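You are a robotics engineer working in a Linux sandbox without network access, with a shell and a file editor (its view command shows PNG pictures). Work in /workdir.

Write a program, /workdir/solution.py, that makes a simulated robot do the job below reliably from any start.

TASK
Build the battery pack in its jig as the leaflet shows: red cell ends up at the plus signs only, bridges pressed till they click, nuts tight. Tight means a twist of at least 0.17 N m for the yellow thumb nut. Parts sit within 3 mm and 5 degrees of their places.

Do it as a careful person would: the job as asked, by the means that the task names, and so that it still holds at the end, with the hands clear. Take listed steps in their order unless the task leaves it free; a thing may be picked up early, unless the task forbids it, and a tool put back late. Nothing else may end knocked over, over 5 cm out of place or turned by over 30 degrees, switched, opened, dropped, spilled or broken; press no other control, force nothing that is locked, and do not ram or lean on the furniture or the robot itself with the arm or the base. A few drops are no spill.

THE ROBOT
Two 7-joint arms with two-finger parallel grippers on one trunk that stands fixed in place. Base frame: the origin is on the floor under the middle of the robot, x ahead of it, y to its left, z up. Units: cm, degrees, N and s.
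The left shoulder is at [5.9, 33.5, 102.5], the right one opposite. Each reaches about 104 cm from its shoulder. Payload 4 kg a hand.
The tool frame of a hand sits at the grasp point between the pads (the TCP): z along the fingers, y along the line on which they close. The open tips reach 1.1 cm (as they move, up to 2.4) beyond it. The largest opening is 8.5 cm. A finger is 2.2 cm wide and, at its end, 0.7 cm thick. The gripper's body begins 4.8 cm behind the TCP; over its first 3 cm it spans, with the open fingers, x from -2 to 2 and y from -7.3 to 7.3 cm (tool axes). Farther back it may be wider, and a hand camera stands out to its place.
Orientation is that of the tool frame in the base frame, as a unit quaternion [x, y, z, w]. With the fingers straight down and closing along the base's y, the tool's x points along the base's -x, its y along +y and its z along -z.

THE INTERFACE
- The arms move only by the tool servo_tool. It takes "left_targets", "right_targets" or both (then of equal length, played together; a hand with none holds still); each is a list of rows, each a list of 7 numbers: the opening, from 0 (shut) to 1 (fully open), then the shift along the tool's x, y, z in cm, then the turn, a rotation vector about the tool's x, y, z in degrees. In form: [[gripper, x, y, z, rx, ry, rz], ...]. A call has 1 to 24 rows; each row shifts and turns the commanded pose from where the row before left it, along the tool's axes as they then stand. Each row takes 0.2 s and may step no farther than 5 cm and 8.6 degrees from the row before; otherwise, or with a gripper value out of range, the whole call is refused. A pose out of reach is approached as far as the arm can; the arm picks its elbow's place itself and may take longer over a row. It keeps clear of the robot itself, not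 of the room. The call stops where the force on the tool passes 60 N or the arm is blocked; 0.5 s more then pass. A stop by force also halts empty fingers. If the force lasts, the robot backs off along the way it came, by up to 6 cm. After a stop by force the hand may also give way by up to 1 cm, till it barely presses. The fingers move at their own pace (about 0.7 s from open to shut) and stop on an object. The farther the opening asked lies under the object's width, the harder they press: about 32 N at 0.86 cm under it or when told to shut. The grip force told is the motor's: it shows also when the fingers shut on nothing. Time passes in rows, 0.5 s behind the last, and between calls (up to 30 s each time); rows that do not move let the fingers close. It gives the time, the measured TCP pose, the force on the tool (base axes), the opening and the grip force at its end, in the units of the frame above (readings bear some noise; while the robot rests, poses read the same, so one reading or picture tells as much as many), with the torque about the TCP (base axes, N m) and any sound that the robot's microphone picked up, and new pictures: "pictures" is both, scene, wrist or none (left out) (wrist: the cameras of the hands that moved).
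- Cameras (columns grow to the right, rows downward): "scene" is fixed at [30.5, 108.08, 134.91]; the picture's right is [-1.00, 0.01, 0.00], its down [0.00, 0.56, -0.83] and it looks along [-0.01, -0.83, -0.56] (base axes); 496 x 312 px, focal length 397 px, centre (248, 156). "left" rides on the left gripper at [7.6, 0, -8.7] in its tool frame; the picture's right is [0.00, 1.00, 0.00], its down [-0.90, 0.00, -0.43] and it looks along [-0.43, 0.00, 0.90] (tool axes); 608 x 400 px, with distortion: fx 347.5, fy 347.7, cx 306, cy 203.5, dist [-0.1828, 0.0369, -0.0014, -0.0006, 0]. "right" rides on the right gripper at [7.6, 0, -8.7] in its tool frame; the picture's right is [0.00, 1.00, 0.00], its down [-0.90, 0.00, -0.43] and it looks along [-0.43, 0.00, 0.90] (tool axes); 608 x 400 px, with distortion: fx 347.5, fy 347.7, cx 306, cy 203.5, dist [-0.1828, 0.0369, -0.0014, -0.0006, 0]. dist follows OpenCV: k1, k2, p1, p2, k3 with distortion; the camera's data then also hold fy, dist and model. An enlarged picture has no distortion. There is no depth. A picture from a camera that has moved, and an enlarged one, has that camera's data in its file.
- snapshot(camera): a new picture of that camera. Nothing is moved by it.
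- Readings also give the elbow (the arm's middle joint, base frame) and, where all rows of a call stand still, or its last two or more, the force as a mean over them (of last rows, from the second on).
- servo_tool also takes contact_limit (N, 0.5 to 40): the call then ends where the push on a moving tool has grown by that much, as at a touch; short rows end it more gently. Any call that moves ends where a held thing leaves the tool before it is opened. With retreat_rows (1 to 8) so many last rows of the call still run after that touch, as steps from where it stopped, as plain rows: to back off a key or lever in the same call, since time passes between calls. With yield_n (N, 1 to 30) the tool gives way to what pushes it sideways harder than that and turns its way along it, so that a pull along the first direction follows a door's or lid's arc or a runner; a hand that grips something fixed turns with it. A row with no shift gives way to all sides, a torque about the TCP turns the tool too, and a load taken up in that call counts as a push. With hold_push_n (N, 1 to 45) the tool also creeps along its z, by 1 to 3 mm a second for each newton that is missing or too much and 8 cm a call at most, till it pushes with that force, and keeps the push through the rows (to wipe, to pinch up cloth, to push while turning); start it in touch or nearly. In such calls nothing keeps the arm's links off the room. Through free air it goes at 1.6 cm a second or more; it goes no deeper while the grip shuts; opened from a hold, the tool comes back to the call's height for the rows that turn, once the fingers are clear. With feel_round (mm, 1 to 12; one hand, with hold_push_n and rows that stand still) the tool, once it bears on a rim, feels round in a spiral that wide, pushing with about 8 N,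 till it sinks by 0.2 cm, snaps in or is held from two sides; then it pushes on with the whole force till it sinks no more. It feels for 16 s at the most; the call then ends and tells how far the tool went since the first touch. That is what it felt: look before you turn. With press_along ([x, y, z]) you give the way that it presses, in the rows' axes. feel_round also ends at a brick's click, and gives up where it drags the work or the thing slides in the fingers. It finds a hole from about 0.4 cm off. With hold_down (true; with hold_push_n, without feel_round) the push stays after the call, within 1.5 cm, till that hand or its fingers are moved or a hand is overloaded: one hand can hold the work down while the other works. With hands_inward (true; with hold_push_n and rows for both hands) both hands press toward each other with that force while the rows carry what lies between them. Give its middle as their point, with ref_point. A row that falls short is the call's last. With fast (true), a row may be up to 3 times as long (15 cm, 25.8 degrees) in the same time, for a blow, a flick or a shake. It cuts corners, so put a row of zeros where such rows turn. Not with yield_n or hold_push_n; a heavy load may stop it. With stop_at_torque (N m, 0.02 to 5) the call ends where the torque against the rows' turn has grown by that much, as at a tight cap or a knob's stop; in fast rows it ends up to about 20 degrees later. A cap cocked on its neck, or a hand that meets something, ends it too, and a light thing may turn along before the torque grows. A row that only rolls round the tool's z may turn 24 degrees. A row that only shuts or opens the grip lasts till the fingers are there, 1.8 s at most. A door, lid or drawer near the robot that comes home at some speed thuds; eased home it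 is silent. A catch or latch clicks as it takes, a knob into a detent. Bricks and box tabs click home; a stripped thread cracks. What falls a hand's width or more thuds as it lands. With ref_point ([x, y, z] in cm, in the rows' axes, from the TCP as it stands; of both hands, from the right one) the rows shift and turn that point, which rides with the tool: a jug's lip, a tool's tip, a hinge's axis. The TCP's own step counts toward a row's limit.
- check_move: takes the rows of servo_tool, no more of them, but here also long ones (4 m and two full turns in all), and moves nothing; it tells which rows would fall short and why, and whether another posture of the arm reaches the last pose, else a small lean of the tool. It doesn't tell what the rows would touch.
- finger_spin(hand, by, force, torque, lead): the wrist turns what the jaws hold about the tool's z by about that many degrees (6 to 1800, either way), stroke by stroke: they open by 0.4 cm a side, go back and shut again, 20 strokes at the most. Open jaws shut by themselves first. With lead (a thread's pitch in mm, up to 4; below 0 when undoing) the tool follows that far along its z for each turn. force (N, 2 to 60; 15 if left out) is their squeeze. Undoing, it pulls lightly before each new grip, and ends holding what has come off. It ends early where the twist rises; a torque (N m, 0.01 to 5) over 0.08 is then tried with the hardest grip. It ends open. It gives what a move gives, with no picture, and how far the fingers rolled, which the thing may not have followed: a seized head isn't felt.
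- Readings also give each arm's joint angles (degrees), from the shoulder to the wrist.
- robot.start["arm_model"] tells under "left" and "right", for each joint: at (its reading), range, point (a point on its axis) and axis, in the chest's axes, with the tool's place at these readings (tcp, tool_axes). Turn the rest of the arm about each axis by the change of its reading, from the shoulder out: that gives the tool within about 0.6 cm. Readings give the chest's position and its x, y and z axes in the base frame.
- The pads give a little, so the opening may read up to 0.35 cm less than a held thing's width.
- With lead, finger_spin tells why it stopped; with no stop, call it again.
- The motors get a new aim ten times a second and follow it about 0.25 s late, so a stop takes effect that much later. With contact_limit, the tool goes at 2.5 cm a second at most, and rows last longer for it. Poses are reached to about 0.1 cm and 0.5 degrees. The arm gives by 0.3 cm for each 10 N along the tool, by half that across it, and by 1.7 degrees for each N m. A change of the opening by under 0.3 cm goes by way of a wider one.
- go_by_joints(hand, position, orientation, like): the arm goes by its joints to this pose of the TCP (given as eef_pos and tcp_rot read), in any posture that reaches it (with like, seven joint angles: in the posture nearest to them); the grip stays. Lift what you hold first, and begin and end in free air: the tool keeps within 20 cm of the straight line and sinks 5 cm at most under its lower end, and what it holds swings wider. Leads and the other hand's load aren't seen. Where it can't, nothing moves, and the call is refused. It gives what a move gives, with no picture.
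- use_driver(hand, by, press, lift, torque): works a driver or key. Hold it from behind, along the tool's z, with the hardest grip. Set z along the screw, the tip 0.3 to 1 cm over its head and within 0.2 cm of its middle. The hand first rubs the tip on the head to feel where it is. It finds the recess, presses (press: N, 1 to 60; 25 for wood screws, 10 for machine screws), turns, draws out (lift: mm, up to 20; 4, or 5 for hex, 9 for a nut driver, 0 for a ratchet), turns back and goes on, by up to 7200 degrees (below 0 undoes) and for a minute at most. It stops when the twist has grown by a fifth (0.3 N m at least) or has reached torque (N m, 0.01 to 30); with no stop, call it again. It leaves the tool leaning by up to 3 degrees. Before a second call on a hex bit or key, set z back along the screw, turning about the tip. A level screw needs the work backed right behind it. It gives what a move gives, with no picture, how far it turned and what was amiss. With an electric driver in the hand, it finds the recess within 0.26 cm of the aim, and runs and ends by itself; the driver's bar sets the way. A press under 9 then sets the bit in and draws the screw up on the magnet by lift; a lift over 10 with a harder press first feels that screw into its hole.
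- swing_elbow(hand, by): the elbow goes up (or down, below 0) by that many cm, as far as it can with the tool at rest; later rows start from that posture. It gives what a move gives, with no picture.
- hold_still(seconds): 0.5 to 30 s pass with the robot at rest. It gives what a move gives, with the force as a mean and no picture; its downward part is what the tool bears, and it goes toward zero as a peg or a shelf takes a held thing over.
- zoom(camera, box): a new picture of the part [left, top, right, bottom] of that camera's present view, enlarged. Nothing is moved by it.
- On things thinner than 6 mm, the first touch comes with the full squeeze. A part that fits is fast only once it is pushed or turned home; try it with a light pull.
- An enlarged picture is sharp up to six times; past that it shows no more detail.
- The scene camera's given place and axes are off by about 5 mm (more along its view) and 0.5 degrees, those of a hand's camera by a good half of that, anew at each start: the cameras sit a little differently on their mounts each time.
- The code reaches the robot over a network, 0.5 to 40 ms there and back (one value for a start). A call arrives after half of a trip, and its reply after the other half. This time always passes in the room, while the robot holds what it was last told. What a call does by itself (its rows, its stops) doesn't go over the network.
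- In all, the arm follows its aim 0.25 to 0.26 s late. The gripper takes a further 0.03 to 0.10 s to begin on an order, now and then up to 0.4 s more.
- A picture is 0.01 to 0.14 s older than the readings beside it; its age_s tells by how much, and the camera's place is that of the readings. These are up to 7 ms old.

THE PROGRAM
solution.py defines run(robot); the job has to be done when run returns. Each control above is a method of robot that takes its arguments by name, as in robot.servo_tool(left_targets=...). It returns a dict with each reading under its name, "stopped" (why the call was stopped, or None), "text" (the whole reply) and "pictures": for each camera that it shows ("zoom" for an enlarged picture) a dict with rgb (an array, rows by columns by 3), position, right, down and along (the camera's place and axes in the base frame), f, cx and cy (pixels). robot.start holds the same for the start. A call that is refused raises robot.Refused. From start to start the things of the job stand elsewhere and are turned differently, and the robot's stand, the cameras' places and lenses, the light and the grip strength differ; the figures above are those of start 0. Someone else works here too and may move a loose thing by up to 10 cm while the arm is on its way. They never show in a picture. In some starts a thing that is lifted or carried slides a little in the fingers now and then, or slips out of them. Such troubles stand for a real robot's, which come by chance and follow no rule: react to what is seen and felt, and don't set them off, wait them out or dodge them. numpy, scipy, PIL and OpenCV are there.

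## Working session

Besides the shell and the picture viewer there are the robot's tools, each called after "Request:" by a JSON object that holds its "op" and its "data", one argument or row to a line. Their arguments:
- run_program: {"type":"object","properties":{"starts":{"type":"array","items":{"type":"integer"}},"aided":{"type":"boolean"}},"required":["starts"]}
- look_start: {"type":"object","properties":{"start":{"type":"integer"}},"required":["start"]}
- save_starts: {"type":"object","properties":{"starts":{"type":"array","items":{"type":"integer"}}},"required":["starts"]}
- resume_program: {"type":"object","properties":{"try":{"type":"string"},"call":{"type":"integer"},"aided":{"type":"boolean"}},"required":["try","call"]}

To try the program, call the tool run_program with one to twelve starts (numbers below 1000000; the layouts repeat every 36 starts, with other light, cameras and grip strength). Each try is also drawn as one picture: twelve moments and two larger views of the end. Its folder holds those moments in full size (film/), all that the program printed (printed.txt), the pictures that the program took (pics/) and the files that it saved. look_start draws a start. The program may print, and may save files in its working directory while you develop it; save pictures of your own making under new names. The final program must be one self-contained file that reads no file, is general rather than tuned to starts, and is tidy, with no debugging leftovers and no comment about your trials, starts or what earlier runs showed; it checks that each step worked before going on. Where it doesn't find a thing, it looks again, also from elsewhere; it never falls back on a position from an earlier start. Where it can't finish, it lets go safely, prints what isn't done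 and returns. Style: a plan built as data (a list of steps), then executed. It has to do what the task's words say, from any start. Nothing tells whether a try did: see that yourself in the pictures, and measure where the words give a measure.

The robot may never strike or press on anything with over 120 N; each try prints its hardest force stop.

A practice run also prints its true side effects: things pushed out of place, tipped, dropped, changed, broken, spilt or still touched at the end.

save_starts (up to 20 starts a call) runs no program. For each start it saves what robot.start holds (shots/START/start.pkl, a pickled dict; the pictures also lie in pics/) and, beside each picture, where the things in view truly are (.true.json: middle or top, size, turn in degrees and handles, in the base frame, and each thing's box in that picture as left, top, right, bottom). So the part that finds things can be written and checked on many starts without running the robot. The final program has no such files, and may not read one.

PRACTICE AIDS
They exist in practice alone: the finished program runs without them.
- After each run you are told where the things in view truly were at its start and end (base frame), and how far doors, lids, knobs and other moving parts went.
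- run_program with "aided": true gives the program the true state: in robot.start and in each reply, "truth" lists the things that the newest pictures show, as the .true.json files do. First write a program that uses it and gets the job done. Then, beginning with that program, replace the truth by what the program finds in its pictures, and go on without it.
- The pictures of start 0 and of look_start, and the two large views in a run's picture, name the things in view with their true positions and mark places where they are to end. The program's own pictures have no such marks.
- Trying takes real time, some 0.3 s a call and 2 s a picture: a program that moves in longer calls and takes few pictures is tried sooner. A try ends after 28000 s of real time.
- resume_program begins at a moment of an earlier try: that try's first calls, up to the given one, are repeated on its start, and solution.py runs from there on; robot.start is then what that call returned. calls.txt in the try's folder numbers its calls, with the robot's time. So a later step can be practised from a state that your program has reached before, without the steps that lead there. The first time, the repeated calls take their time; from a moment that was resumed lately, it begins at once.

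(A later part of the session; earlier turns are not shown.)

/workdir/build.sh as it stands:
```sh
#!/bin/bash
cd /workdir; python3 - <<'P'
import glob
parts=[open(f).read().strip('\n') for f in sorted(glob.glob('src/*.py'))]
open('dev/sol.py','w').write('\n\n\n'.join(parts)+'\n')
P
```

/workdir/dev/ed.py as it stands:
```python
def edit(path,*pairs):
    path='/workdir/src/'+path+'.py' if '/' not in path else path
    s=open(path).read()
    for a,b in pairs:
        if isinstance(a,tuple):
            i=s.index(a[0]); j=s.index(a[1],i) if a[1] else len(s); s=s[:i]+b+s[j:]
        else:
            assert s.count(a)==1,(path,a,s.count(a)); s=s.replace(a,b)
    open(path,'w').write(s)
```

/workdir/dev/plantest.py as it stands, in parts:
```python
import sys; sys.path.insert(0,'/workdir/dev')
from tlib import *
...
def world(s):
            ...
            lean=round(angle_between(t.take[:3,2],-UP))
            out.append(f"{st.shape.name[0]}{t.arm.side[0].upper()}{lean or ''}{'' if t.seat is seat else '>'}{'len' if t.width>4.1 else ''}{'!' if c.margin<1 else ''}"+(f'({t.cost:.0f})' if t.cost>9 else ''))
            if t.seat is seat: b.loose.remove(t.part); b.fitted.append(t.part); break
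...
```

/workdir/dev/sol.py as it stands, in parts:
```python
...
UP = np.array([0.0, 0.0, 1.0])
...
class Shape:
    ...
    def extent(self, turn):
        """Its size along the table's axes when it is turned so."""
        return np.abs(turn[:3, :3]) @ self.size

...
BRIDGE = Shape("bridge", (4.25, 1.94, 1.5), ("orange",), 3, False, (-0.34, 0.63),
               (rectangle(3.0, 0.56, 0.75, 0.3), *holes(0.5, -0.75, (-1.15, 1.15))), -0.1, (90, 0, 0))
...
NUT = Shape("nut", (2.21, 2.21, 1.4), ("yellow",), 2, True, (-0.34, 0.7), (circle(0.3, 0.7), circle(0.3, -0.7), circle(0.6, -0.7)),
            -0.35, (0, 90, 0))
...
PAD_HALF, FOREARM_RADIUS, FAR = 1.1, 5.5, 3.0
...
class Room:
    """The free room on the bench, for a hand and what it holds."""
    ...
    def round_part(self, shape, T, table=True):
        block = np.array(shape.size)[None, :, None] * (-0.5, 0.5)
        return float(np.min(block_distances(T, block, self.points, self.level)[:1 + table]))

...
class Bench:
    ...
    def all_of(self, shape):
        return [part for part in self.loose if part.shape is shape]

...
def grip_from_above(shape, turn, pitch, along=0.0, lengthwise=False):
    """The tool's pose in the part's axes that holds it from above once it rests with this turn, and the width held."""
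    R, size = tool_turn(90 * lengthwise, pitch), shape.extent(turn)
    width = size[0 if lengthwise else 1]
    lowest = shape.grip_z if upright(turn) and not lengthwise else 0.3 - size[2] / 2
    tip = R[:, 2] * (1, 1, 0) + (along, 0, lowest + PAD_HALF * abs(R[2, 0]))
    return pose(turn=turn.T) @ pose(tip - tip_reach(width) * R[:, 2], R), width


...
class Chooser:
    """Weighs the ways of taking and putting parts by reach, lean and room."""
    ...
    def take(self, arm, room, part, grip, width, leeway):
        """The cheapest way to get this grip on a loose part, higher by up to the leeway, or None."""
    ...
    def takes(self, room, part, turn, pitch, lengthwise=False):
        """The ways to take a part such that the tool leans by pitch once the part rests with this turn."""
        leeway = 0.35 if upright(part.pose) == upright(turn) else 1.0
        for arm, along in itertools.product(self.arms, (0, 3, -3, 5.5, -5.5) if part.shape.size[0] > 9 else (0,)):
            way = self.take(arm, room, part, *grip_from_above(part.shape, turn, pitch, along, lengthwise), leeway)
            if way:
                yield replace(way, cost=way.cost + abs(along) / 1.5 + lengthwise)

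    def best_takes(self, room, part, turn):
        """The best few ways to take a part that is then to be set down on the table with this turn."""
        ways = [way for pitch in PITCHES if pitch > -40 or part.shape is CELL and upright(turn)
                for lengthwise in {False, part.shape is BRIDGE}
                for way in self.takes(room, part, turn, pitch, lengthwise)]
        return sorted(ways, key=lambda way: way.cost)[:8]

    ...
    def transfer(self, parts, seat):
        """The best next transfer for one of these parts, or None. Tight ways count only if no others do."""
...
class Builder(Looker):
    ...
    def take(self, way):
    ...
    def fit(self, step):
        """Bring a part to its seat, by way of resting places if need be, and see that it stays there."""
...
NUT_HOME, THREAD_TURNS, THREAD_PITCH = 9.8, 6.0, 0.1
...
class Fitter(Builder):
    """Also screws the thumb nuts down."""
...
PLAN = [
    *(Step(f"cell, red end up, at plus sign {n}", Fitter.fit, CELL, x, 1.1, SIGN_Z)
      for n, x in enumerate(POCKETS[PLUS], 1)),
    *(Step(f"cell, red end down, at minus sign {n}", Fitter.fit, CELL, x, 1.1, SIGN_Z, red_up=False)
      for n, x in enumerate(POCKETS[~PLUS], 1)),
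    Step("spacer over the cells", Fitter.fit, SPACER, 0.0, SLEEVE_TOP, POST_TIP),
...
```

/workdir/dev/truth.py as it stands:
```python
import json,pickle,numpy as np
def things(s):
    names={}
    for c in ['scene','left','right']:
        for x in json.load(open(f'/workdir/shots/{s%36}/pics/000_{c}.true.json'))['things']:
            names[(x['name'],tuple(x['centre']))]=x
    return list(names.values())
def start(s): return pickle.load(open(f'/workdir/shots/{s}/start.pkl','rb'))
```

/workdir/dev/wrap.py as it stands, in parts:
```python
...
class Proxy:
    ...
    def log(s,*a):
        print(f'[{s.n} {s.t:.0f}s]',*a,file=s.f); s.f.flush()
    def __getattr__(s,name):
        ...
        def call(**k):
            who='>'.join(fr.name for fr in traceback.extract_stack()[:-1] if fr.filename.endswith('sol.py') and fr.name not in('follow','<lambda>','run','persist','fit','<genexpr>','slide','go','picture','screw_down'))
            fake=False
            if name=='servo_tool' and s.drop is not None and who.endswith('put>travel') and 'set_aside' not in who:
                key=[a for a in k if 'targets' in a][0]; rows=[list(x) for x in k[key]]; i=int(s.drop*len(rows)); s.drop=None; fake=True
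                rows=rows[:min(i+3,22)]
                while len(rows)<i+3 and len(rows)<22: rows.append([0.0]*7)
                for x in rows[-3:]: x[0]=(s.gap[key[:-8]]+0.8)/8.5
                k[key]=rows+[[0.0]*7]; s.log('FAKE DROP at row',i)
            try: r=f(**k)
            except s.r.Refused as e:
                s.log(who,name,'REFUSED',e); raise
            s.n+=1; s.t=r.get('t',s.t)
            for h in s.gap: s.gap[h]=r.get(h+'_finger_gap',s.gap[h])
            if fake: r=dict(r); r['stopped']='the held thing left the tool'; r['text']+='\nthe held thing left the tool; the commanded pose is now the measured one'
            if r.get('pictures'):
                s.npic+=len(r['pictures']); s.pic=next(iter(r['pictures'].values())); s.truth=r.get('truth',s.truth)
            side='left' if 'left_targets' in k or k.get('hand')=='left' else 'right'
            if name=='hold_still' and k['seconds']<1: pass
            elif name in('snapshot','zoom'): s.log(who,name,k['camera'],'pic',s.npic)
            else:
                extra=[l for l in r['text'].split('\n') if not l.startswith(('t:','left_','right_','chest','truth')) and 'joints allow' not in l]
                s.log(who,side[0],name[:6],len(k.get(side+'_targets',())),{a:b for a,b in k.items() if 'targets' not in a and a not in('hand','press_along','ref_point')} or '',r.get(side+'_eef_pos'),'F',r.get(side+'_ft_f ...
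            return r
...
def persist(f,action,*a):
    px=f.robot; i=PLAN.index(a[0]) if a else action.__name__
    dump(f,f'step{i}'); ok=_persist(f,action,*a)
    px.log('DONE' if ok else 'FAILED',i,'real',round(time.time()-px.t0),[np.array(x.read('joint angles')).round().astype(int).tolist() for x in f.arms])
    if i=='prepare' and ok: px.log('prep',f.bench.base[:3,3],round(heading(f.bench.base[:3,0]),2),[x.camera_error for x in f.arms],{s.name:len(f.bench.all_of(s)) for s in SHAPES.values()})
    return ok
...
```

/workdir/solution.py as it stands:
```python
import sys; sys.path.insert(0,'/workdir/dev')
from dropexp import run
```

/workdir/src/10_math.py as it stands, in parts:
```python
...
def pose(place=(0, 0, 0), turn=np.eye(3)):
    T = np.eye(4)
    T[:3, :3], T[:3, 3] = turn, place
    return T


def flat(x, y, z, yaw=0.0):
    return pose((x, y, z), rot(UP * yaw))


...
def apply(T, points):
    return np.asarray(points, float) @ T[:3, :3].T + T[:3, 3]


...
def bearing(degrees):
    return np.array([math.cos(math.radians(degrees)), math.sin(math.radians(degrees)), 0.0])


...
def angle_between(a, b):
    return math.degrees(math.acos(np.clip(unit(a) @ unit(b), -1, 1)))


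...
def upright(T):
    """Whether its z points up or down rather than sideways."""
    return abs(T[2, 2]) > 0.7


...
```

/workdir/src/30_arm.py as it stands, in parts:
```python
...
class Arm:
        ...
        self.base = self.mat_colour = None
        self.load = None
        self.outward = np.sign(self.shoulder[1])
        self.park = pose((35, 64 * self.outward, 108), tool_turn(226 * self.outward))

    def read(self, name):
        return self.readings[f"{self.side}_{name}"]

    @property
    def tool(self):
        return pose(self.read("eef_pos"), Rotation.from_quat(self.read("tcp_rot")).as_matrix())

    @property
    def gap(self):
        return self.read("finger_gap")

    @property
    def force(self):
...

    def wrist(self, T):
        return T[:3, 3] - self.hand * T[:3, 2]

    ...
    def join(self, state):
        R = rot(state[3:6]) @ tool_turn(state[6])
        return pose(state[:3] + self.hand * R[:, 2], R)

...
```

```bash
cd /workdir && cat > dev/plantest2.py <<'E'
import sys; sys.path.insert(0,'/workdir/dev')
from plantest import *
rng=np.random.default_rng(int(sys.argv[1]))
CASES=[('cellU',0,rot((0,90,0))),('cellD',3,rot((0,90,0))),('brSide',7,rot((90,0,0))),('brUp',7,END_OVER_END),('nutSide',11,rot((0,90,0))),('nutUp',11,END_OVER_END)]
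for s in map(int,sys.argv[2:]):
  for name,i,turn in CASES:
    b,arms=world(s); c=Chooser(b,arms); out=[]; t0=time.time()
    for st in PLAN[:i]:
        seat=st.seat(b.base); p=[p for p in b.all_of(st.shape) if p.pose[2,2]*seat.pose[2,2]>0][0]
        b.loose.remove(p); p.pose=seat.pose; b.fitted.append(p)
    st=PLAN[i]; seat=st.seat(b.base); p=[p for p in b.all_of(st.shape) if p.pose[2,2]*seat.pose[2,2]>0][0]
    for _ in range(100):
        xy=apply(b.base,[rng.uniform(-25,25),rng.uniform(-25,12),0])
        T=flat(*xy[:2],b.level+st.shape.extent(turn)[2]/2,rng.uniform(0,360))@pose(turn=turn)
        if Room(b,p).round_part(st.shape,T,table=False)>0.2: break
    p.pose=T; rm=Room(b,p).round_part(st.shape,T,table=False)
    for leg in range(6):
        t=c.transfer([p],seat)
        if not t: out.append('**NONE '); break
        P=c.put(Room(b,t.part),t,t.seat)[1]
        t.part.pose=P; t.arm.aim=P@t.grip
        lean=round(angle_between(t.take[:3,2],-UP)); l2=round(angle_between((P@t.grip)[:3,2],-UP))
        out.append(f"{t.arm.side[0].upper()}{lean}/{l2} z{P[2,2]:.0f}{'' if t.seat is seat else '>'}{'len' if t.width>4.1 else ''}{'!' if c.margin<1 else ''}"+(f'({t.cost:.0f})' if t.cost>9 else ''))
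        if t.seat is seat: break
    print(s,name,xy[:2].round(),'room %.1f'%rm,round(time.time()-t0),'s',' '.join(out),flush=True)
E
(timeout 560 python3 dev/plantest2.py 1 0 1 2 3 4 5 > /tmp/p1.txt 2>&1 & timeout 560 python3 dev/plantest2.py 2 6 7 8 9 10 11 > /tmp/p2.txt 2>&1; wait); cat /tmp/p1.txt /tmp/p2.txt
```

```text
0 cellU [56. 31.] room 3.0 3 s L38/52 z1>(16) L0/0 z1
0 cellD [32.  9.] room 0.2 0 s **NONE 
0 brSide [25. 34.] room 3.0 1 s L29/61 z1>len(16) L0/0 z1
0 brUp [38. 42.] room 1.7 11 s L0/0 z-1> L29/61 z0>len(18) L29/61 z1>len(16) L0/0 z1
0 nutSide [26. 43.] room 3.0 0 s **NONE 
0 nutUp [25. 31.] room 3.0 6 s R60/30 z0>(17) R38/52 z1>(15) L7/7 z1
1 cellU [ 54. -15.] room 1.2 0 s **NONE 
1 cellD [60. 20.] room 3.0 8 s L45/45 z-1>(14) R0/0 z-1
1 brSide [ 58. -24.] room 1.5 2 s L29/61 z1>len(22) R0/0 z1
1 brUp [56. 19.] room 3.0 4 s L45/45 z0>len(20) L29/61 z1>len(18) R0/0 z1
1 nutSide [ 62. -18.] room 1.9 12 s R0/0 z0> L45/45 z1>(15) R7/7 z1
1 nutUp [74.  5.] room 2.3 15 s L7/7 z-1>(13) L60/30 z0>(16) L29/61 z1>(16) L7/7 z1
2 cellU [ 31. -37.] room 3.0 6 s L45/45 z1>(14) R0/0 z1
2 cellD [ 41. -33.] room 2.0 7 s R29/61 z-1>(14) R0/0 z-1
2 brSide [50. 10.] room 3.0 2 s L45/45 z1>len(16) L0/0 z1
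2 brUp [ 28. -30.] room 3.0 2 s L45/45 z0>len(18) L29/61 z1>len(19) R0/0 z1
2 nutSide [ 32. -23.] room 3.0 6 s L45/45 z1>(14) L0/0 z1
2 nutUp [49.  6.] room 3.0 12 s R60/30 z0>(17) R45/45 z1>(13) R0/0 z1
3 cellU [ 47. -15.] room 0.4 0 s **NONE 
3 cellD [33. -9.] room 3.0 6 s L38/52 z-1>(13) R0/0 z-1
3 brSide [40.  5.] room 3.0 1 s R29/61 z1>len(16) R0/0 z1
3 brUp [ 63. -10.] room 0.7 6 s R29/61 z0>len(23) R29/61 z1>len(16) R0/0 z1
3 nutSide [60.  8.] room 1.9 15 s L7/7 z0> L29/61 z1>(14) L0/0 z1
3 nutUp [63. 23.] room 1.0 9 s R60/30 z0>(17) L45/45 z1>(14) L0/0 z1
4 cellU [ 54. -14.] room 0.7 0 s **NONE 
4 cellD [54. -9.] room 1.4 6 s L33/57 z-1>(14) R0/0 z-1
4 brSide [53.  6.] room 2.3 4 s L0/0 z0>len R29/61 z1>len(16) R0/0 z1
4 brUp [ 52. -12.] room 1.7 5 s L29/61 z0>len(25) L29/61 z1>len(17) R0/0 z1
4 nutSide [ 41. -16.] room 3.0 8 s L45/45 z1>(16) R7/7 z1
4 nutUp [38. -4.] room 3.0 6 s L60/30 z0>(17) L45/45 z1>(16) L7/7 z1
5 cellU [ 46. -11.] room 2.1 8 s L0/0 z0> L29/61 z1>(14) R0/0 z1
5 cellD [65.  2.] room 0.4 9 s L38/52 z-1>(14) R0/0 z-1
5 brSide [ 73. -14.] room 2.2 24 s R7/7 z0> R29/61 z1>len(16) R0/0 z1
5 brUp [50. -9.] room 2.5 6 s L45/45 z0>len(19) L29/61 z1>len(16) R0/0 z1
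5 nutSide [34. -3.] room 3.0 7 s L29/61 z1>(16) R7/7 z1
5 nutUp [ 37. -13.] room 3.0 7 s L60/30 z0>(17) L29/61 z1>(16) R7/7 z1
6 cellU [70. 10.] room 3.0 6 s R29/61 z1>(15) L0/0 z1
6 cellD [53. 21.] room 3.0 6 s L0/0 z0> L29/61 z-1>(12) L0/0 z-1
6 brSide [49. 10.] room 1.6 1 s L29/61 z1>len(21) L0/0 z1
6 brUp [ 63. -12.] room 1.5 30 s R0/0 z-1> R38/52 z0>len(19) R29/61 z1>len(16) R0/0 z1
6 nutSide [71. -6.] room 3.0 15 s R0/0 z0> R45/45 z1>(14) R0/0 z1
6 nutUp [36.  2.] room 3.0 7 s R60/30 z0>(18) R29/61 z1>(14) R0/0 z1
7 cellU [68. 11.] room 1.5 9 s L22/22 z0>!(13) R45/45 z1>(14) L0/0 z1
7 cellD [ 59. -21.] room 0.5 7 s R38/38 z0>!(16) L38/52 z-1>(13) R0/0 z-1
7 brSide [69. -0.] room 2.6 17 s R0/0 z0>(10) L45/45 z1>len(15) R0/0 z1
7 brUp [ 54. -20.] room 2.7 6 s L45/45 z0>len(19) R29/61 z1>len(17) L0/0 z1
7 nutSide [55.  5.] room 1.2 1 s **NONE 
7 nutUp [37. 16.] room 3.0 10 s R60/30 z0>(17) L29/61 z1>(14) R0/0 z1
8 cellU [ 76. -14.] room 1.6 9 s R0/0 z0> R38/52 z1>(14) R7/7 z1
8 cellD [ 80. -14.] room 3.0 9 s R14/14 z0> L45/45 z-1>(13) R0/0 z-1
8 brSide [67. 15.] room 2.3 1 s L45/45 z1>len(19) R7/7 z1
8 brUp [65. 21.] room 3.0 3 s R45/45 z0>len(18) R29/61 z1>len(19) R0/0 z1
8 nutSide [77. 10.] room 1.4 0 s **NONE 
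8 nutUp [ 60. -10.] room 1.6 14 s R60/30 z0>(17) L45/45 z1>(16) R7/7 z1
9 cellU [55. 42.] room 3.0 4 s L29/61 z1>(14) L0/0 z1
9 cellD [37.  7.] room 0.6 6 s R45/45 z-1>(13) L0/0 z-1
9 brSide [21. 30.] room 3.0 2 s R33/57 z1>len(23) R0/0 z1> L14/14 z1
9 brUp [37. 46.] room 0.7 3 s L29/61 z0>len(20) L29/61 z1>len(16) L0/0 z1
9 nutSide [31. 26.] room 3.0 7 s R29/61 z1>(14) L0/0 z1
9 nutUp [23.  8.] room 3.0 8 s L0/0 z-1>(10) R60/30 z0>(17) R45/45 z1>(13) L0/0 z1
10 cellU [37. 47.] room 0.5 5 s L30/30 z0>!(15) L29/61 z1>(14) L0/0 z1
10 cellD [53. 11.] room 1.0 6 s R0/0 z0> L29/61 z-1>(14) L0/0 z-1
10 brSide [37. 37.] room 1.1 4 s L14/14 z0>(11) L45/45 z1>len(16) L0/0 z1
10 brUp [41. 15.] room 2.9 4 s R29/61 z0>len(19) R29/61 z1>len(16) L0/0 z1
10 nutSide [57. 36.] room 3.0 8 s L0/0 z0> L29/61 z1>(14) L0/0 z1
10 nutUp [22.  8.] room 3.0 8 s L0/0 z-1>(10) R60/30 z0>(17) R45/45 z1>(13) L0/0 z1
11 cellU [59. 21.] room 1.5 6 s R38/52 z1>(15) L0/0 z1
11 cellD [ 52. -27.] room 0.9 3 s R0/0 z0> R33/57 z-1>(13) R0/0 z-1
11 brSide [ 35. -27.] room 3.0 1 s L29/61 z1>len(19) L0/0 z1
11 brUp [36.  0.] room 0.7 7 s L29/61 z0>len(23) L29/61 z1>len(16) L0/0 z1
11 nutSide [ 31. -26.] room 3.0 7 s L45/45 z1>(14) L0/0 z1
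11 nutUp [ 44. -12.] room 2.0 23 s L60/30 z0>(17) R45/45 z1>(14) L0/0 z1
```

```bash
cd /workdir && cat > /tmp/e.py <<'E'
import sys; sys.path.insert(0,'/workdir/dev')
from ed import edit
edit('60_choose',
 ("    tip = R[:, 2] * (1, 1, 0) + (along, 0, lowest + PAD_HALF * abs(R[2, 0]))\n",
  "    tip = R[:, 2] * (1, 1, 0) + along * bearing(90 * lengthwise) + UP * (lowest + PAD_HALF * abs(R[2, 0]))\n"),
 ("        for arm, along in itertools.product(self.arms, (0, 3, -3, 5.5, -5.5) if part.shape.size[0] > 9 else (0,)):\n",
  "        offsets = (3, -3, 5.5, -5.5) if part.shape.size[0] > 9 else (0.7, -0.7) * (lengthwise and part.shape.round)\n"
  "        for arm, along in itertools.product(self.arms, (0, *offsets)):\n"),
 ("{False, part.shape is BRIDGE}","{False, part.shape is BRIDGE or not upright(turn)}"))
edit('30_arm',(("    @property\n    def force","    def wrist"),""))
E
python3 /tmp/e.py && ./build.sh && sed -i 's/>0.2: break/>-0.01 and Room(b,p).round_part(st.shape,T,table=False)<1.5: break/' dev/plantest2.py && sed -i "s/range(100)/range(400)/" dev/plantest2.py && (timeout 560 python3 dev/plantest2.py 1 0 1 2 3 > /tmp/p1.txt 2>&1 & timeout 560 python3 dev/plantest2.py 2 6 7 8 9 > /tmp/p2.txt 2>&1; wait); cat /tmp/p1.txt /tmp/p2.txt
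```

```text
0 cellU [32.  9.] room 0.2 6 s R45/45 z1>(14) L0/0 z1
0 cellD [38. 42.] room 0.6 7 s L7/7 z0> L45/45 z-1>(13) L0/0 z-1
0 brSide [40. 55.] room 1.0 3 s L0/0 z0> L29/61 z1>len(16) L0/0 z1
0 brUp [51. 21.] room 1.3 5 s L29/61 z0>len(19) L29/61 z1>len(16) L0/0 z1
0 nutSide [41. 39.] room 0.3 10 s L7/7 z0>(9) L29/61 z1>(14) L0/0 z1
0 nutUp [37. 38.] room 1.1 19 s L0/0 z-1>(10) R60/30 z0>(16) L29/61 z1>(14) L0/0 z1
1 cellU [ 54. -14.] room 0.7 9 s L0/0 z0>len L38/52 z1>(13) R0/0 z1
1 cellD [ 52. -12.] room 0.6 8 s L0/0 z0> L45/45 z-1>(12) R0/0 z-1
1 brSide [84. -4.] room 0.9 1 s **NONE 
1 brUp [65.  2.] room 1.0 6 s L45/45 z0>len(21) L29/61 z1>len(17) R0/0 z1
1 nutSide [ 65. -14.] room 0.4 14 s R0/0 z0> L45/45 z1>(15) R7/7 z1
1 nutUp [66. 19.] room 0.4 7 s R60/30 z0>(18) L45/45 z1>(16) L7/7 z1
2 cellU [ 36. -24.] room 0.4 5 s L0/0 z0> L38/52 z1>(13) L0/0 z1
2 cellD [ 42. -15.] room 0.3 7 s L38/52 z-1>(16) L0/0 z-1
2 brSide [ 60. -31.] room 0.7 2 s R45/45 z1>len(17) R0/0 z1
2 brUp [ 53. -37.] room 0.6 5 s R29/61 z0>len(19) L52/38 z1>len(15) R0/0 z1
2 nutSide [46. -2.] room 0.4 12 s R38/52 z1>(16) R0/0 z1
2 nutUp [47. -2.] room 0.0 22 s L7/7 z-1>(12) L60/30 z0>(16) L29/61 z1>(13) L0/0 z1
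3 cellU [68. 14.] room 0.7 8 s L0/0 z0> L33/57 z1>(14) R0/0 z1
3 cellD [ 49. -22.] room 0.5 6 s L45/45 z-1>(13) R0/0 z-1
3 brSide [67. 13.] room 1.5 5 s L0/0 z0> L45/45 z1>len(15) L0/0 z1
3 brUp [46.  2.] room 1.3 3 s R45/45 z0>len(19) R29/61 z1>len(16) R0/0 z1
3 nutSide [57.  9.] room 0.6 12 s L0/0 z0> L33/57 z1>(14) L0/0 z1
3 nutUp [64. 24.] room 0.7 6 s L60/30 z0>(18) L29/61 z1>(14) L0/0 z1
6 cellU [49. 10.] room 1.1 13 s L0/0 z0> L45/45 z1>(14) L0/0 z1
6 cellD [ 63. -12.] room 1.4 13 s R0/0 z0> R33/57 z-1>(13) R0/0 z-1
6 brSide [ 45. -18.] room 1.4 7 s R0/0 z0> L38/52 z1>len(16) R0/0 z1
6 brUp [ 42. -13.] room 0.3 14 s L45/45 z-1>!(27) L45/45 z0>len(21) R29/61 z1>len(16) L0/0 z1
6 nutSide [60.  3.] room 1.0 17 s L22/7 z0>(11) L45/45 z1>(13) L0/0 z1
6 nutUp [66. 14.] room 1.1 20 s L0/0 z-1>(10) L60/30 z0>(15) L29/61 z1>(14) L0/0 z1
7 cellU [52. 11.] room 0.5 11 s L1/14 z0>len(10) R45/45 z1>(15) R0/0 z1
7 cellD [ 38. -27.] room 0.7 6 s R45/45 z-1>(15) R0/0 z-1
7 brSide [52. 12.] room 1.2 6 s R0/0 z0>len(11) R38/52 z1>len(16) L0/0 z1
7 brUp [52.  2.] room 0.9 8 s L29/61 z0>len(25) L29/61 z1>len(16) L0/0 z1
7 nutSide [ 68. -15.] room 1.5 13 s R1/14 z0>!(11) R33/57 z1>(13) R0/0 z1
7 nutUp [52. 14.] room 0.5 17 s L0/0 z-1>(11) L60/30 z0>(16) L29/61 z1>(13) L0/0 z1
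8 cellU [52. -3.] room 0.8 5 s R29/61 z1>(15) R7/7 z1
8 cellD [51. -1.] room 0.5 6 s L0/0 z0> L33/57 z-1>(13) R0/0 z-1
8 brSide [68. 15.] room 1.1 2 s L0/0 z0> L45/45 z1>len(19) R7/7 z1
8 brUp [61.  4.] room 1.1 3 s L45/45 z0>len(19) R29/61 z1>len(17) R0/0 z1
8 nutSide [65.  2.] room 0.4 18 s R0/0 z0> R45/45 z1>(15) R7/7 z1
8 nutUp [69.  3.] room 1.3 19 s L0/0 z-1>(11) R60/30 z0>(16) L45/45 z1>(16) R7/7 z1
9 cellU [38. 54.] room 0.9 5 s L0/0 z0> L29/61 z1>(15) L0/0 z1
9 cellD [45. 18.] room 0.0 7 s R0/0 z0> R38/52 z-1>(12) L0/0 z-1
9 brSide [48. 52.] room 1.0 1 s L29/61 z1>len(16) L0/0 z1
9 brUp [29. 46.] room 0.2 3 s R45/45 z0>len(20) R38/52 z1>len(24) L14/14 z1
9 nutSide [37. 46.] room 1.5 6 s L45/45 z1>(15) L0/0 z1
9 nutUp [52. 28.] room 1.3 24 s L0/0 z-1>(10) R60/30 z0>(16) R45/45 z1>(13) L0/0 z1
```

```bash
cd /workdir && cat > dev/droptest.py <<'E'
import sys; sys.path.insert(0,'/workdir/dev')
from wrap import *
import wrap
NDROP=3
def nut_only(f,step):
    f.fit(replace(step, foot=NUT_HOME + THREAD_TURNS * THREAD_PITCH))
def run(robot):
    px=Proxy(robot)
    sol.print=lambda *a: px.log('PRINT',*a)
    rng=np.random.default_rng(int(robot.start['pictures']['scene']['rgb'].sum()))
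    drops={int(rng.choice([0,1,2,3,4,5])),int(rng.choice([7,8,9])),int(rng.choice([0,1,2,3,4,5,6,10,11,12,11,12]))}
    f=Fitter(px); out=[]
    if sol.persist(f,Fitter.prepare):
        for i,st in enumerate(PLAN):
            if i in drops: px.drop=float(rng.choice([0.05,rng.uniform(0.05,1),rng.uniform(0.05,1)]))
            ok=sol.persist(f,nut_only if st.shape is NUT else st.action,st)
            if i in drops or not ok: out.append(f"{i}{'+' if ok else '-'}")
    sol.persist(f,Fitter.withdraw); print(*out)
E
echo "import sys; sys.path.insert(0,'/workdir/dev')
from droptest import run" > solution.py
```

```text
(no output)
```

Request:
{"op": "run_program", "data": {
  "starts": [0,2,3,7],
  "aided": true
}}

```text
start 0: the program ran to its end; ended at 737 s after 503 calls; force stops 0; side effects: none; picture: runs/021_start0/film.png
truly, at the start (base frame, cm): purple cell middle [24.1, 52.9, 77.4], turned 81.0 degrees; purple cell middle [32.5, 54.0, 77.8], turned -90.0 degrees; purple cell middle [26.8, 40.6, 77.4], turned 17.0 degrees; purple cell middle [32.5, 48.4, 77.8], turned -90.0 degrees; purple cell middle [35.6, 42.1, 77.4], turned -64.0 degrees; purple cell middle [32.5, 45.6, 77.8], turned -90.0 degrees; cell spacer middle [23.4, 17.4, 74.7], turned 86.0 degrees; pack hood middle [34.2, 18.2, 75.1], turned -78.0 degrees; link bridge middle [42.3, 47.9, 74.9], turned -52.0 degrees; link bridge middle [45.2, 56.2, 74.9], turned 50.0 degrees; link bridge middle [50.7, 58.3, 74.9], turned 95.0 degrees; yellow thumb nut middle [43.8, 15.3, 74.9], turned 175.0 degrees; yellow thumb nut middle [48.1, 10.3, 74.9], turned 61.0 degrees; pack base middle [45.5, 31.5, 79.9], turned -90.0 degrees
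truly, at the end (base frame, cm): cell spacer middle [45.5, 31.5, 81.7], turned 90.0 degrees; pack hood middle [45.5, 31.5, 83.1], turned -90.0 degrees; yellow thumb nut middle [45.5, 39.4, 85.3], turned -155.0 degrees; yellow thumb nut middle [45.5, 23.6, 85.3], turned 77.0 degrees; brown return box left back ear middle [40.5, -77.8, 74.1], turned to 0.0 degrees (shut 90.0, open 0.0); brown return box left side middle [29.3, -77.8, 74.1], turned to 0.0 degrees (shut 90.0, open 0.0); brown return box left front ear middle [18.1, -77.8, 74.1], turned to -0.0 degrees (shut 90.0, open 0.0); brown return box back wall middle [40.6, -90.5, 74.1], turned to -0.0 degrees (shut 90.0, open 0.0); brown return box middle [29.3, -90.5, 74.1], turned -90.0 degrees
truly, parts that move: brown return box left back ear turns from 90 (shut) to 0 (open) degrees: 0 at the start, 0 to 0 on the way, 0 at the end; brown return box left side turns from 90 (shut) to 0 (open) degrees: 0 at the start, 0 to 0 on the way, 0 at the end; brown return box left lid wing turns from 90 (shut) to 0 (open) degrees: 0 at the start, 0 to 0 on the way, 0 at the end; brown return box left front ear turns from 90 (shut) to 0 (open) degrees: -0 at the start, -0 to -0 on the way, -0 at the end; brown return box back wall turns from 90 (shut) to 0 (open) degrees: -0 at the start, -0 to -0 on the way, -0 at the end
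0+ 5+ 9+

start 2: the program ran to its end; ended at 664 s after 451 calls; force stops 0; side effects: none; picture: runs/021_start2/film.png
truly, at the start (base frame, cm): purple cell middle [31.6, 19.3, 77.2], turned 147.0 degrees; purple cell middle [37.5, 9.0, 77.8], turned -90.0 degrees; purple cell middle [45.7, 2.8, 77.4], turned -17.0 degrees; purple cell middle [37.5, 3.4, 77.8], turned -90.0 degrees; purple cell middle [37.5, -5.0, 77.8], turned -90.0 degrees; purple cell middle [37.5, 0.6, 77.8], turned -90.0 degrees; cell spacer middle [37.4, -19.0, 74.7], turned -2.0 degrees; pack hood middle [53.8, -27.4, 75.1], turned -178.0 degrees; link bridge middle [45.7, 16.5, 74.7], turned -105.0 degrees; link bridge middle [57.8, -5.3, 74.9], turned -84.0 degrees; link bridge middle [60.2, 8.9, 74.9], turned -23.0 degrees; yellow thumb nut middle [49.9, -35.9, 74.9], turned -4.0 degrees; yellow thumb nut middle [59.3, -13.7, 74.9], turned 118.0 degrees; pack base middle [50.5, -13.5, 79.9], turned -90.0 degrees; leaflet middle [79.1, -14.2, 87.5], turned -101.0 degrees; amplifier board middle [59.9, 40.5, 77.3], turned -90.0 degrees
truly, at the end (base frame, cm): purple cell middle [50.5, -16.9, 78.5], turned 132.0 degrees; purple cell middle [50.5, -19.2, 78.5], turned -120.0 degrees; cell spacer middle [50.5, -13.5, 81.7], turned 90.0 degrees; pack hood middle [50.5, -13.5, 83.1], turned -91.0 degrees; link bridge middle [50.5, -8.9, 82.6], turned -90.0 degrees; link bridge middle [50.5, -18.1, 82.6], turned -90.0 degrees; link bridge middle [50.5, -13.5, 82.6], turned -91.0 degrees; yellow thumb nut middle [50.5, -5.6, 85.3], turned 25.0 degrees; yellow thumb nut middle [50.5, -21.4, 85.3], turned 112.0 degrees
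4+ 8+ 11+

start 3: the program ran to its end; ended at 601 s after 419 calls; force stops 0; side effects: none; picture: runs/021_start3/film.png
truly, at the start (base frame, cm): purple cell middle [66.5, 9.8, 77.4], turned -109.0 degrees; purple cell middle [68.2, 22.3, 77.8], turned -135.0 degrees; purple cell middle [58.2, 22.4, 77.4], turned -133.0 degrees; purple cell middle [64.3, 18.3, 77.8], turned -135.0 degrees; purple cell middle [50.0, 13.9, 77.4], turned -66.0 degrees; purple cell middle [62.3, 16.3, 77.8], turned -135.0 degrees; cell spacer middle [44.4, 2.4, 74.7], turned -133.0 degrees; pack hood middle [44.2, -6.7, 75.1], turned -135.0 degrees; link bridge middle [81.8, 19.9, 74.7], turned -29.0 degrees; link bridge middle [73.3, 18.8, 74.9], turned 56.0 degrees; link bridge middle [75.9, -3.5, 74.9], turned 139.0 degrees; yellow thumb nut middle [50.1, -15.0, 74.9], turned 112.0 degrees; yellow thumb nut middle [54.1, -23.3, 74.9], turned -148.0 degrees; pack base middle [61.5, -2.8, 79.9], turned -135.0 degrees
truly, at the end (base frame, cm): purple cell middle [62.4, -2.0, 78.5], turned -125.0 degrees; purple cell middle [60.7, -3.6, 78.5], turned -180.0 degrees; purple cell middle [65.7, 1.2, 78.5], turned -73.0 degrees; purple cell middle [57.5, -6.9, 78.6], turned -139.0 degrees; purple cell middle [64.0, -0.4, 78.5], turned -136.0 degrees; cell spacer middle [61.6, -2.8, 81.7], turned -135.0 degrees; pack hood middle [61.6, -2.8, 83.1], turned -135.0 degrees; yellow thumb nut middle [67.2, 2.7, 85.3], turned 157.0 degrees; yellow thumb nut middle [56.0, -8.4, 85.3], turned -134.0 degrees
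2+ 4+ 9+

start 7: the program ran to its end; ended at 1033 s after 640 calls; force stops 0; side effects: none; picture: runs/021_start7/film.png
truly, at the start (base frame, cm): purple cell middle [40.6, 19.9, 77.4], turned 85.0 degrees; purple cell middle [47.5, 19.0, 77.8], turned -90.0 degrees; purple cell middle [51.4, -2.3, 77.4], turned -149.0 degrees; purple cell middle [47.5, 13.4, 77.8], turned -90.0 degrees; purple cell middle [43.0, -0.2, 77.4], turned -144.0 degrees; purple cell middle [47.5, 10.6, 77.8], turned -90.0 degrees; cell spacer middle [42.4, -20.1, 74.7], turned -95.0 degrees; pack hood middle [58.6, -26.4, 75.1], turned 8.0 degrees; link bridge middle [60.1, 17.3, 74.9], turned 177.0 degrees; link bridge middle [68.2, 23.1, 74.9], turned 20.0 degrees; link bridge middle [63.9, 11.2, 74.9], turned -131.0 degrees; yellow thumb nut middle [59.2, -17.3, 74.9], turned -80.0 degrees; yellow thumb nut middle [65.5, -17.3, 74.9], turned 84.0 degrees; pack base middle [60.5, -3.5, 79.9], turned -90.0 degrees; amplifier board middle [69.9, 50.5, 77.3], turned -90.0 degrees
truly, at the end (base frame, cm): purple cell middle [60.5, -6.9, 78.5], turned 56.0 degrees; purple cell middle [60.5, 0.0, 78.5], turned -149.0 degrees; purple cell middle [60.5, 2.3, 78.5], turned 170.0 degrees; purple cell middle [60.5, -9.2, 78.5], turned -105.0 degrees; purple cell middle [60.5, -2.3, 78.5], turned -171.0 degrees; purple cell middle [60.5, -4.6, 78.5], turned -90.0 degrees; cell spacer middle [60.5, -3.4, 81.7], turned -90.0 degrees; pack hood middle [60.4, -3.4, 83.2], turned 90.0 degrees; link bridge middle [60.5, -8.1, 82.9], turned 90.0 degrees; yellow thumb nut middle [60.5, -11.4, 85.3], turned -81.0 degrees; yellow thumb nut middle [60.5, 4.4, 85.3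], turned 97.0 degrees
0+ 1+ 8+ 9-
```

```bash
cd /workdir; for d in runs/021_*; do echo == $d; grep -E 'TROUBLE|AFTER|FAILED|REFUSED|FAKE|DONE' $d/log.txt | sed -E "s/, /,/g; s/'//g; s/  +/ /g; s/real.*//" | cut -c1-330 | awk '/DONE/{printf "%s%s ", $2,$4; next} {print "\n" $0}' | grep -v '^$'; done
```

```text
== runs/021_start0
70s]prepare 
[56 94s] FAKE DROP at row 19
[57 100s] TROUBLE the cell slipped out of the fingers
[75 126s] AFTER DROP cell [45.43 36.98 89.26] [(cell,[24.1,52.9,77.4],81.0,0),(cell,[32.5,54.0,77.8],-90.0,180),(cell,[26.8,40.6,77.4],17.0,0),(cell,[32.5,48.4,77.8],-90.0,180),(cell,[46.3,34.1,78.7],-108.0,90),(cell,[32.5,45.6,77.8],-90.0,180)] lacks 0
213s]0 243s]1 269s]2 296s]3 
[203 310s] TROUBLE the cell slipped out of the fingers
[221 335s] AFTER DROP cell [32.52 48.37 84.01] [(cell,[45.5,32.6,78.5],21.0,0),(cell,[32.5,54.0,77.8],-90.0,180),(cell,[45.5,28.0,78.5],2.0,0),(cell,[32.5,48.4,77.8],-95.0,180),(cell,[45.5,37.2,78.5],109.0,0),(cell,[45.4,34.9,78.5],-102.0,180)] lacks 0
362s]4 
[251 375s] FAKE DROP at row 11
[252 379s] TROUBLE the cell slipped out of the fingers
[270 406s] AFTER DROP cell [40.08 37.57 93.37] [(cell,[45.5,32.7,78.5],21.0,0),(cell,[37.3,43.4,77.4],-108.0,180),(cell,[45.5,28.1,78.5],2.0,0),(cell,[45.4,30.4,78.5],-140.0,180),(cell,[45.5,37.3,78.5],109.0,0),(cell,[45.4,35.0,78.5],-102.0,180)] lacks 0
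432s]5 497s]6 522s]7 550s]8 
[383 563s] FAKE DROP at row 1
[384 566s] TROUBLE the bridge slipped out of the fingers
[402 590s] AFTER DROP bridge [50.56 58.33 87.14] [(idge,[45.5,36.1,82.6],-90.0,0),(idge,[45.5,31.5,82.6],90.0,0),(idge,[50.5,59.2,74.9],98.0,5)] lacks 0
633s]9 681s]10 706s]11 730s]12 738s]withdraw 
== runs/021_start2
62s]prepare 99s]0 124s]1 153s]2 181s]3 
[132 194s] FAKE DROP at row 19
[133 200s] TROUBLE the cell slipped out of the fingers
[152 232s] AFTER DROP cell [ 50.5 -14.65 86.86] [(cell,[50.5,-16.9,78.5],132.0,0),(cell,[37.5,9.0,77.8],-90.0,180),(cell,[50.5,-7.8,78.5],-62.0,0),(cell,[50.5,-14.6,78.5],-80.0,180),(cell,[50.5,-12.4,78.5],-90.0,0),(cell,[50.5,-10.1,78.5],-81.0,180)] lacks 0
290s]4 319s]5 348s]6 375s]7 
[262 396s] FAKE DROP at row 18
[263 402s] TROUBLE the bridge slipped out of the fingers
[282 431s] AFTER DROP bridge [ 50.52 -13.48 87.7 ] [(idge,[50.5,-8.9,82.6],-90.0,0),(idge,[57.8,-5.3,74.9],-84.0,0),(idge,[50.5,-13.5,82.7],-85.0,0)] lacks 0
483s]8 538s]9 567s]10 
[388 582s] FAKE DROP at row 6
[389 585s] TROUBLE the nut slipped out of the fingers
[407 608s] AFTER DROP nut [ 55.73 -10.32 89.66] [( nut,[49.9,-35.9,74.9],-4.0,0),( nut,[59.2,-13.7,74.9],113.0,0)] lacks 0
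633s]11 658s]12 664s]withdraw 
== runs/021_start3
66s]prepare 104s]0 130s]1 
[94 143s] FAKE DROP at row 7
[95 146s] TROUBLE the cell slipped out of the fingers
[113 171s] AFTER DROP cell [58.8 -4.45 86.63] [(cell,[62.3,-2.1,78.5],-125.0,0),(cell,[68.2,22.3,77.8],-135.0,180),(cell,[65.6,1.2,78.5],-73.0,0),(cell,[64.3,18.3,77.8],-135.0,180),(cell,[55.7,1.6,77.4],-74.0,0),(cell,[62.3,16.3,77.8],-135.0,180)] lacks 0
195s]2 222s]3 
[163 236s] FAKE DROP at row 1
[164 238s] TROUBLE the cell slipped out of the fingers
[182 263s] AFTER DROP cell [64.3 18.46 90.96] [(cell,[62.4,-2.1,78.5],-125.0,0),(cell,[68.2,22.3,77.8],-135.0,180),(cell,[65.7,1.2,78.5],-73.0,0),(cell,[64.3,18.3,77.8],-123.0,180),(cell,[59.2,-5.3,78.5],-83.0,0),(cell,[64.0,-0.4,78.5],-135.0,180)] lacks 0
290s]4 319s]5 345s]6 370s]7 398s]8 
[293 412s] FAKE DROP at row 1
[294 415s] TROUBLE the bridge slipped out of the fingers
[312 438s] AFTER DROP bridge [75.32 -2.99 87.17] [(idge,[61.6,-2.8,82.6],45.0,0),(idge,[64.9,0.4,82.6],44.0,0),(idge,[77.2,-3.8,74.9],125.0,0)] lacks 0
497s]9 531s]10 565s]11 594s]12 601s]withdraw 
== runs/021_start7
64s]prepare 
[53 81s] FAKE DROP at row 1
[54 83s] TROUBLE the cell slipped out of the fingers
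[72 109s] AFTER DROP cell [51.49 -2.17 90.99] [(cell,[40.6,19.9,77.4],85.0,0),(cell,[47.5,19.0,77.8],-90.0,180),(cell,[51.5,-2.2,77.4],-145.0,0),(cell,[47.5,13.4,77.8],-90.0,180),(cell,[43.0,-0.2,77.4],-144.0,0),(cell,[47.5,10.6,77.8],-90.0,180)] lacks 0
135s]0 
[102 148s] FAKE DROP at row 7
[103 151s] TROUBLE the cell slipped out of the fingers
[121 176s] AFTER DROP cell [60.47 -2.46 86.47] [(cell,[40.6,19.9,77.4],85.0,0),(cell,[47.5,19.0,77.8],-90.0,180),(cell,[60.6,2.2,78.5],170.0,0),(cell,[47.5,13.4,77.8],-90.0,180),(cell,[55.0,-2.1,77.4],-158.0,0),(cell,[47.5,10.6,77.8],-90.0,180)] lacks 0
199s]1 229s]2 259s]3 287s]4 315s]5 342s]6 373s]7 
[274 387s] FAKE DROP at row 16
[275 392s] TROUBLE the bridge slipped out of the fingers
[293 416s] AFTER DROP bridge [61.9 0.8 89.76] [(idge,[60.5,1.0,82.6],90.0,0),(idge,[71.8,8.1,74.9],-112.0,180),(idge,[63.9,11.2,74.9],-131.0,0)] lacks 0
443s]8 
[349 532s] TROUBLE the bridge wont go home
[396 645s] TROUBLE the bridge wont go home
[439 697s] TROUBLE the bridge wont go home
[482 749s] TROUBLE the bridge wont go home
[527 836s] TROUBLE the bridge wont go home
[573 939s] FAILED 9 
969s]10 997s]11 1025s]12 1033s]withdraw 
```

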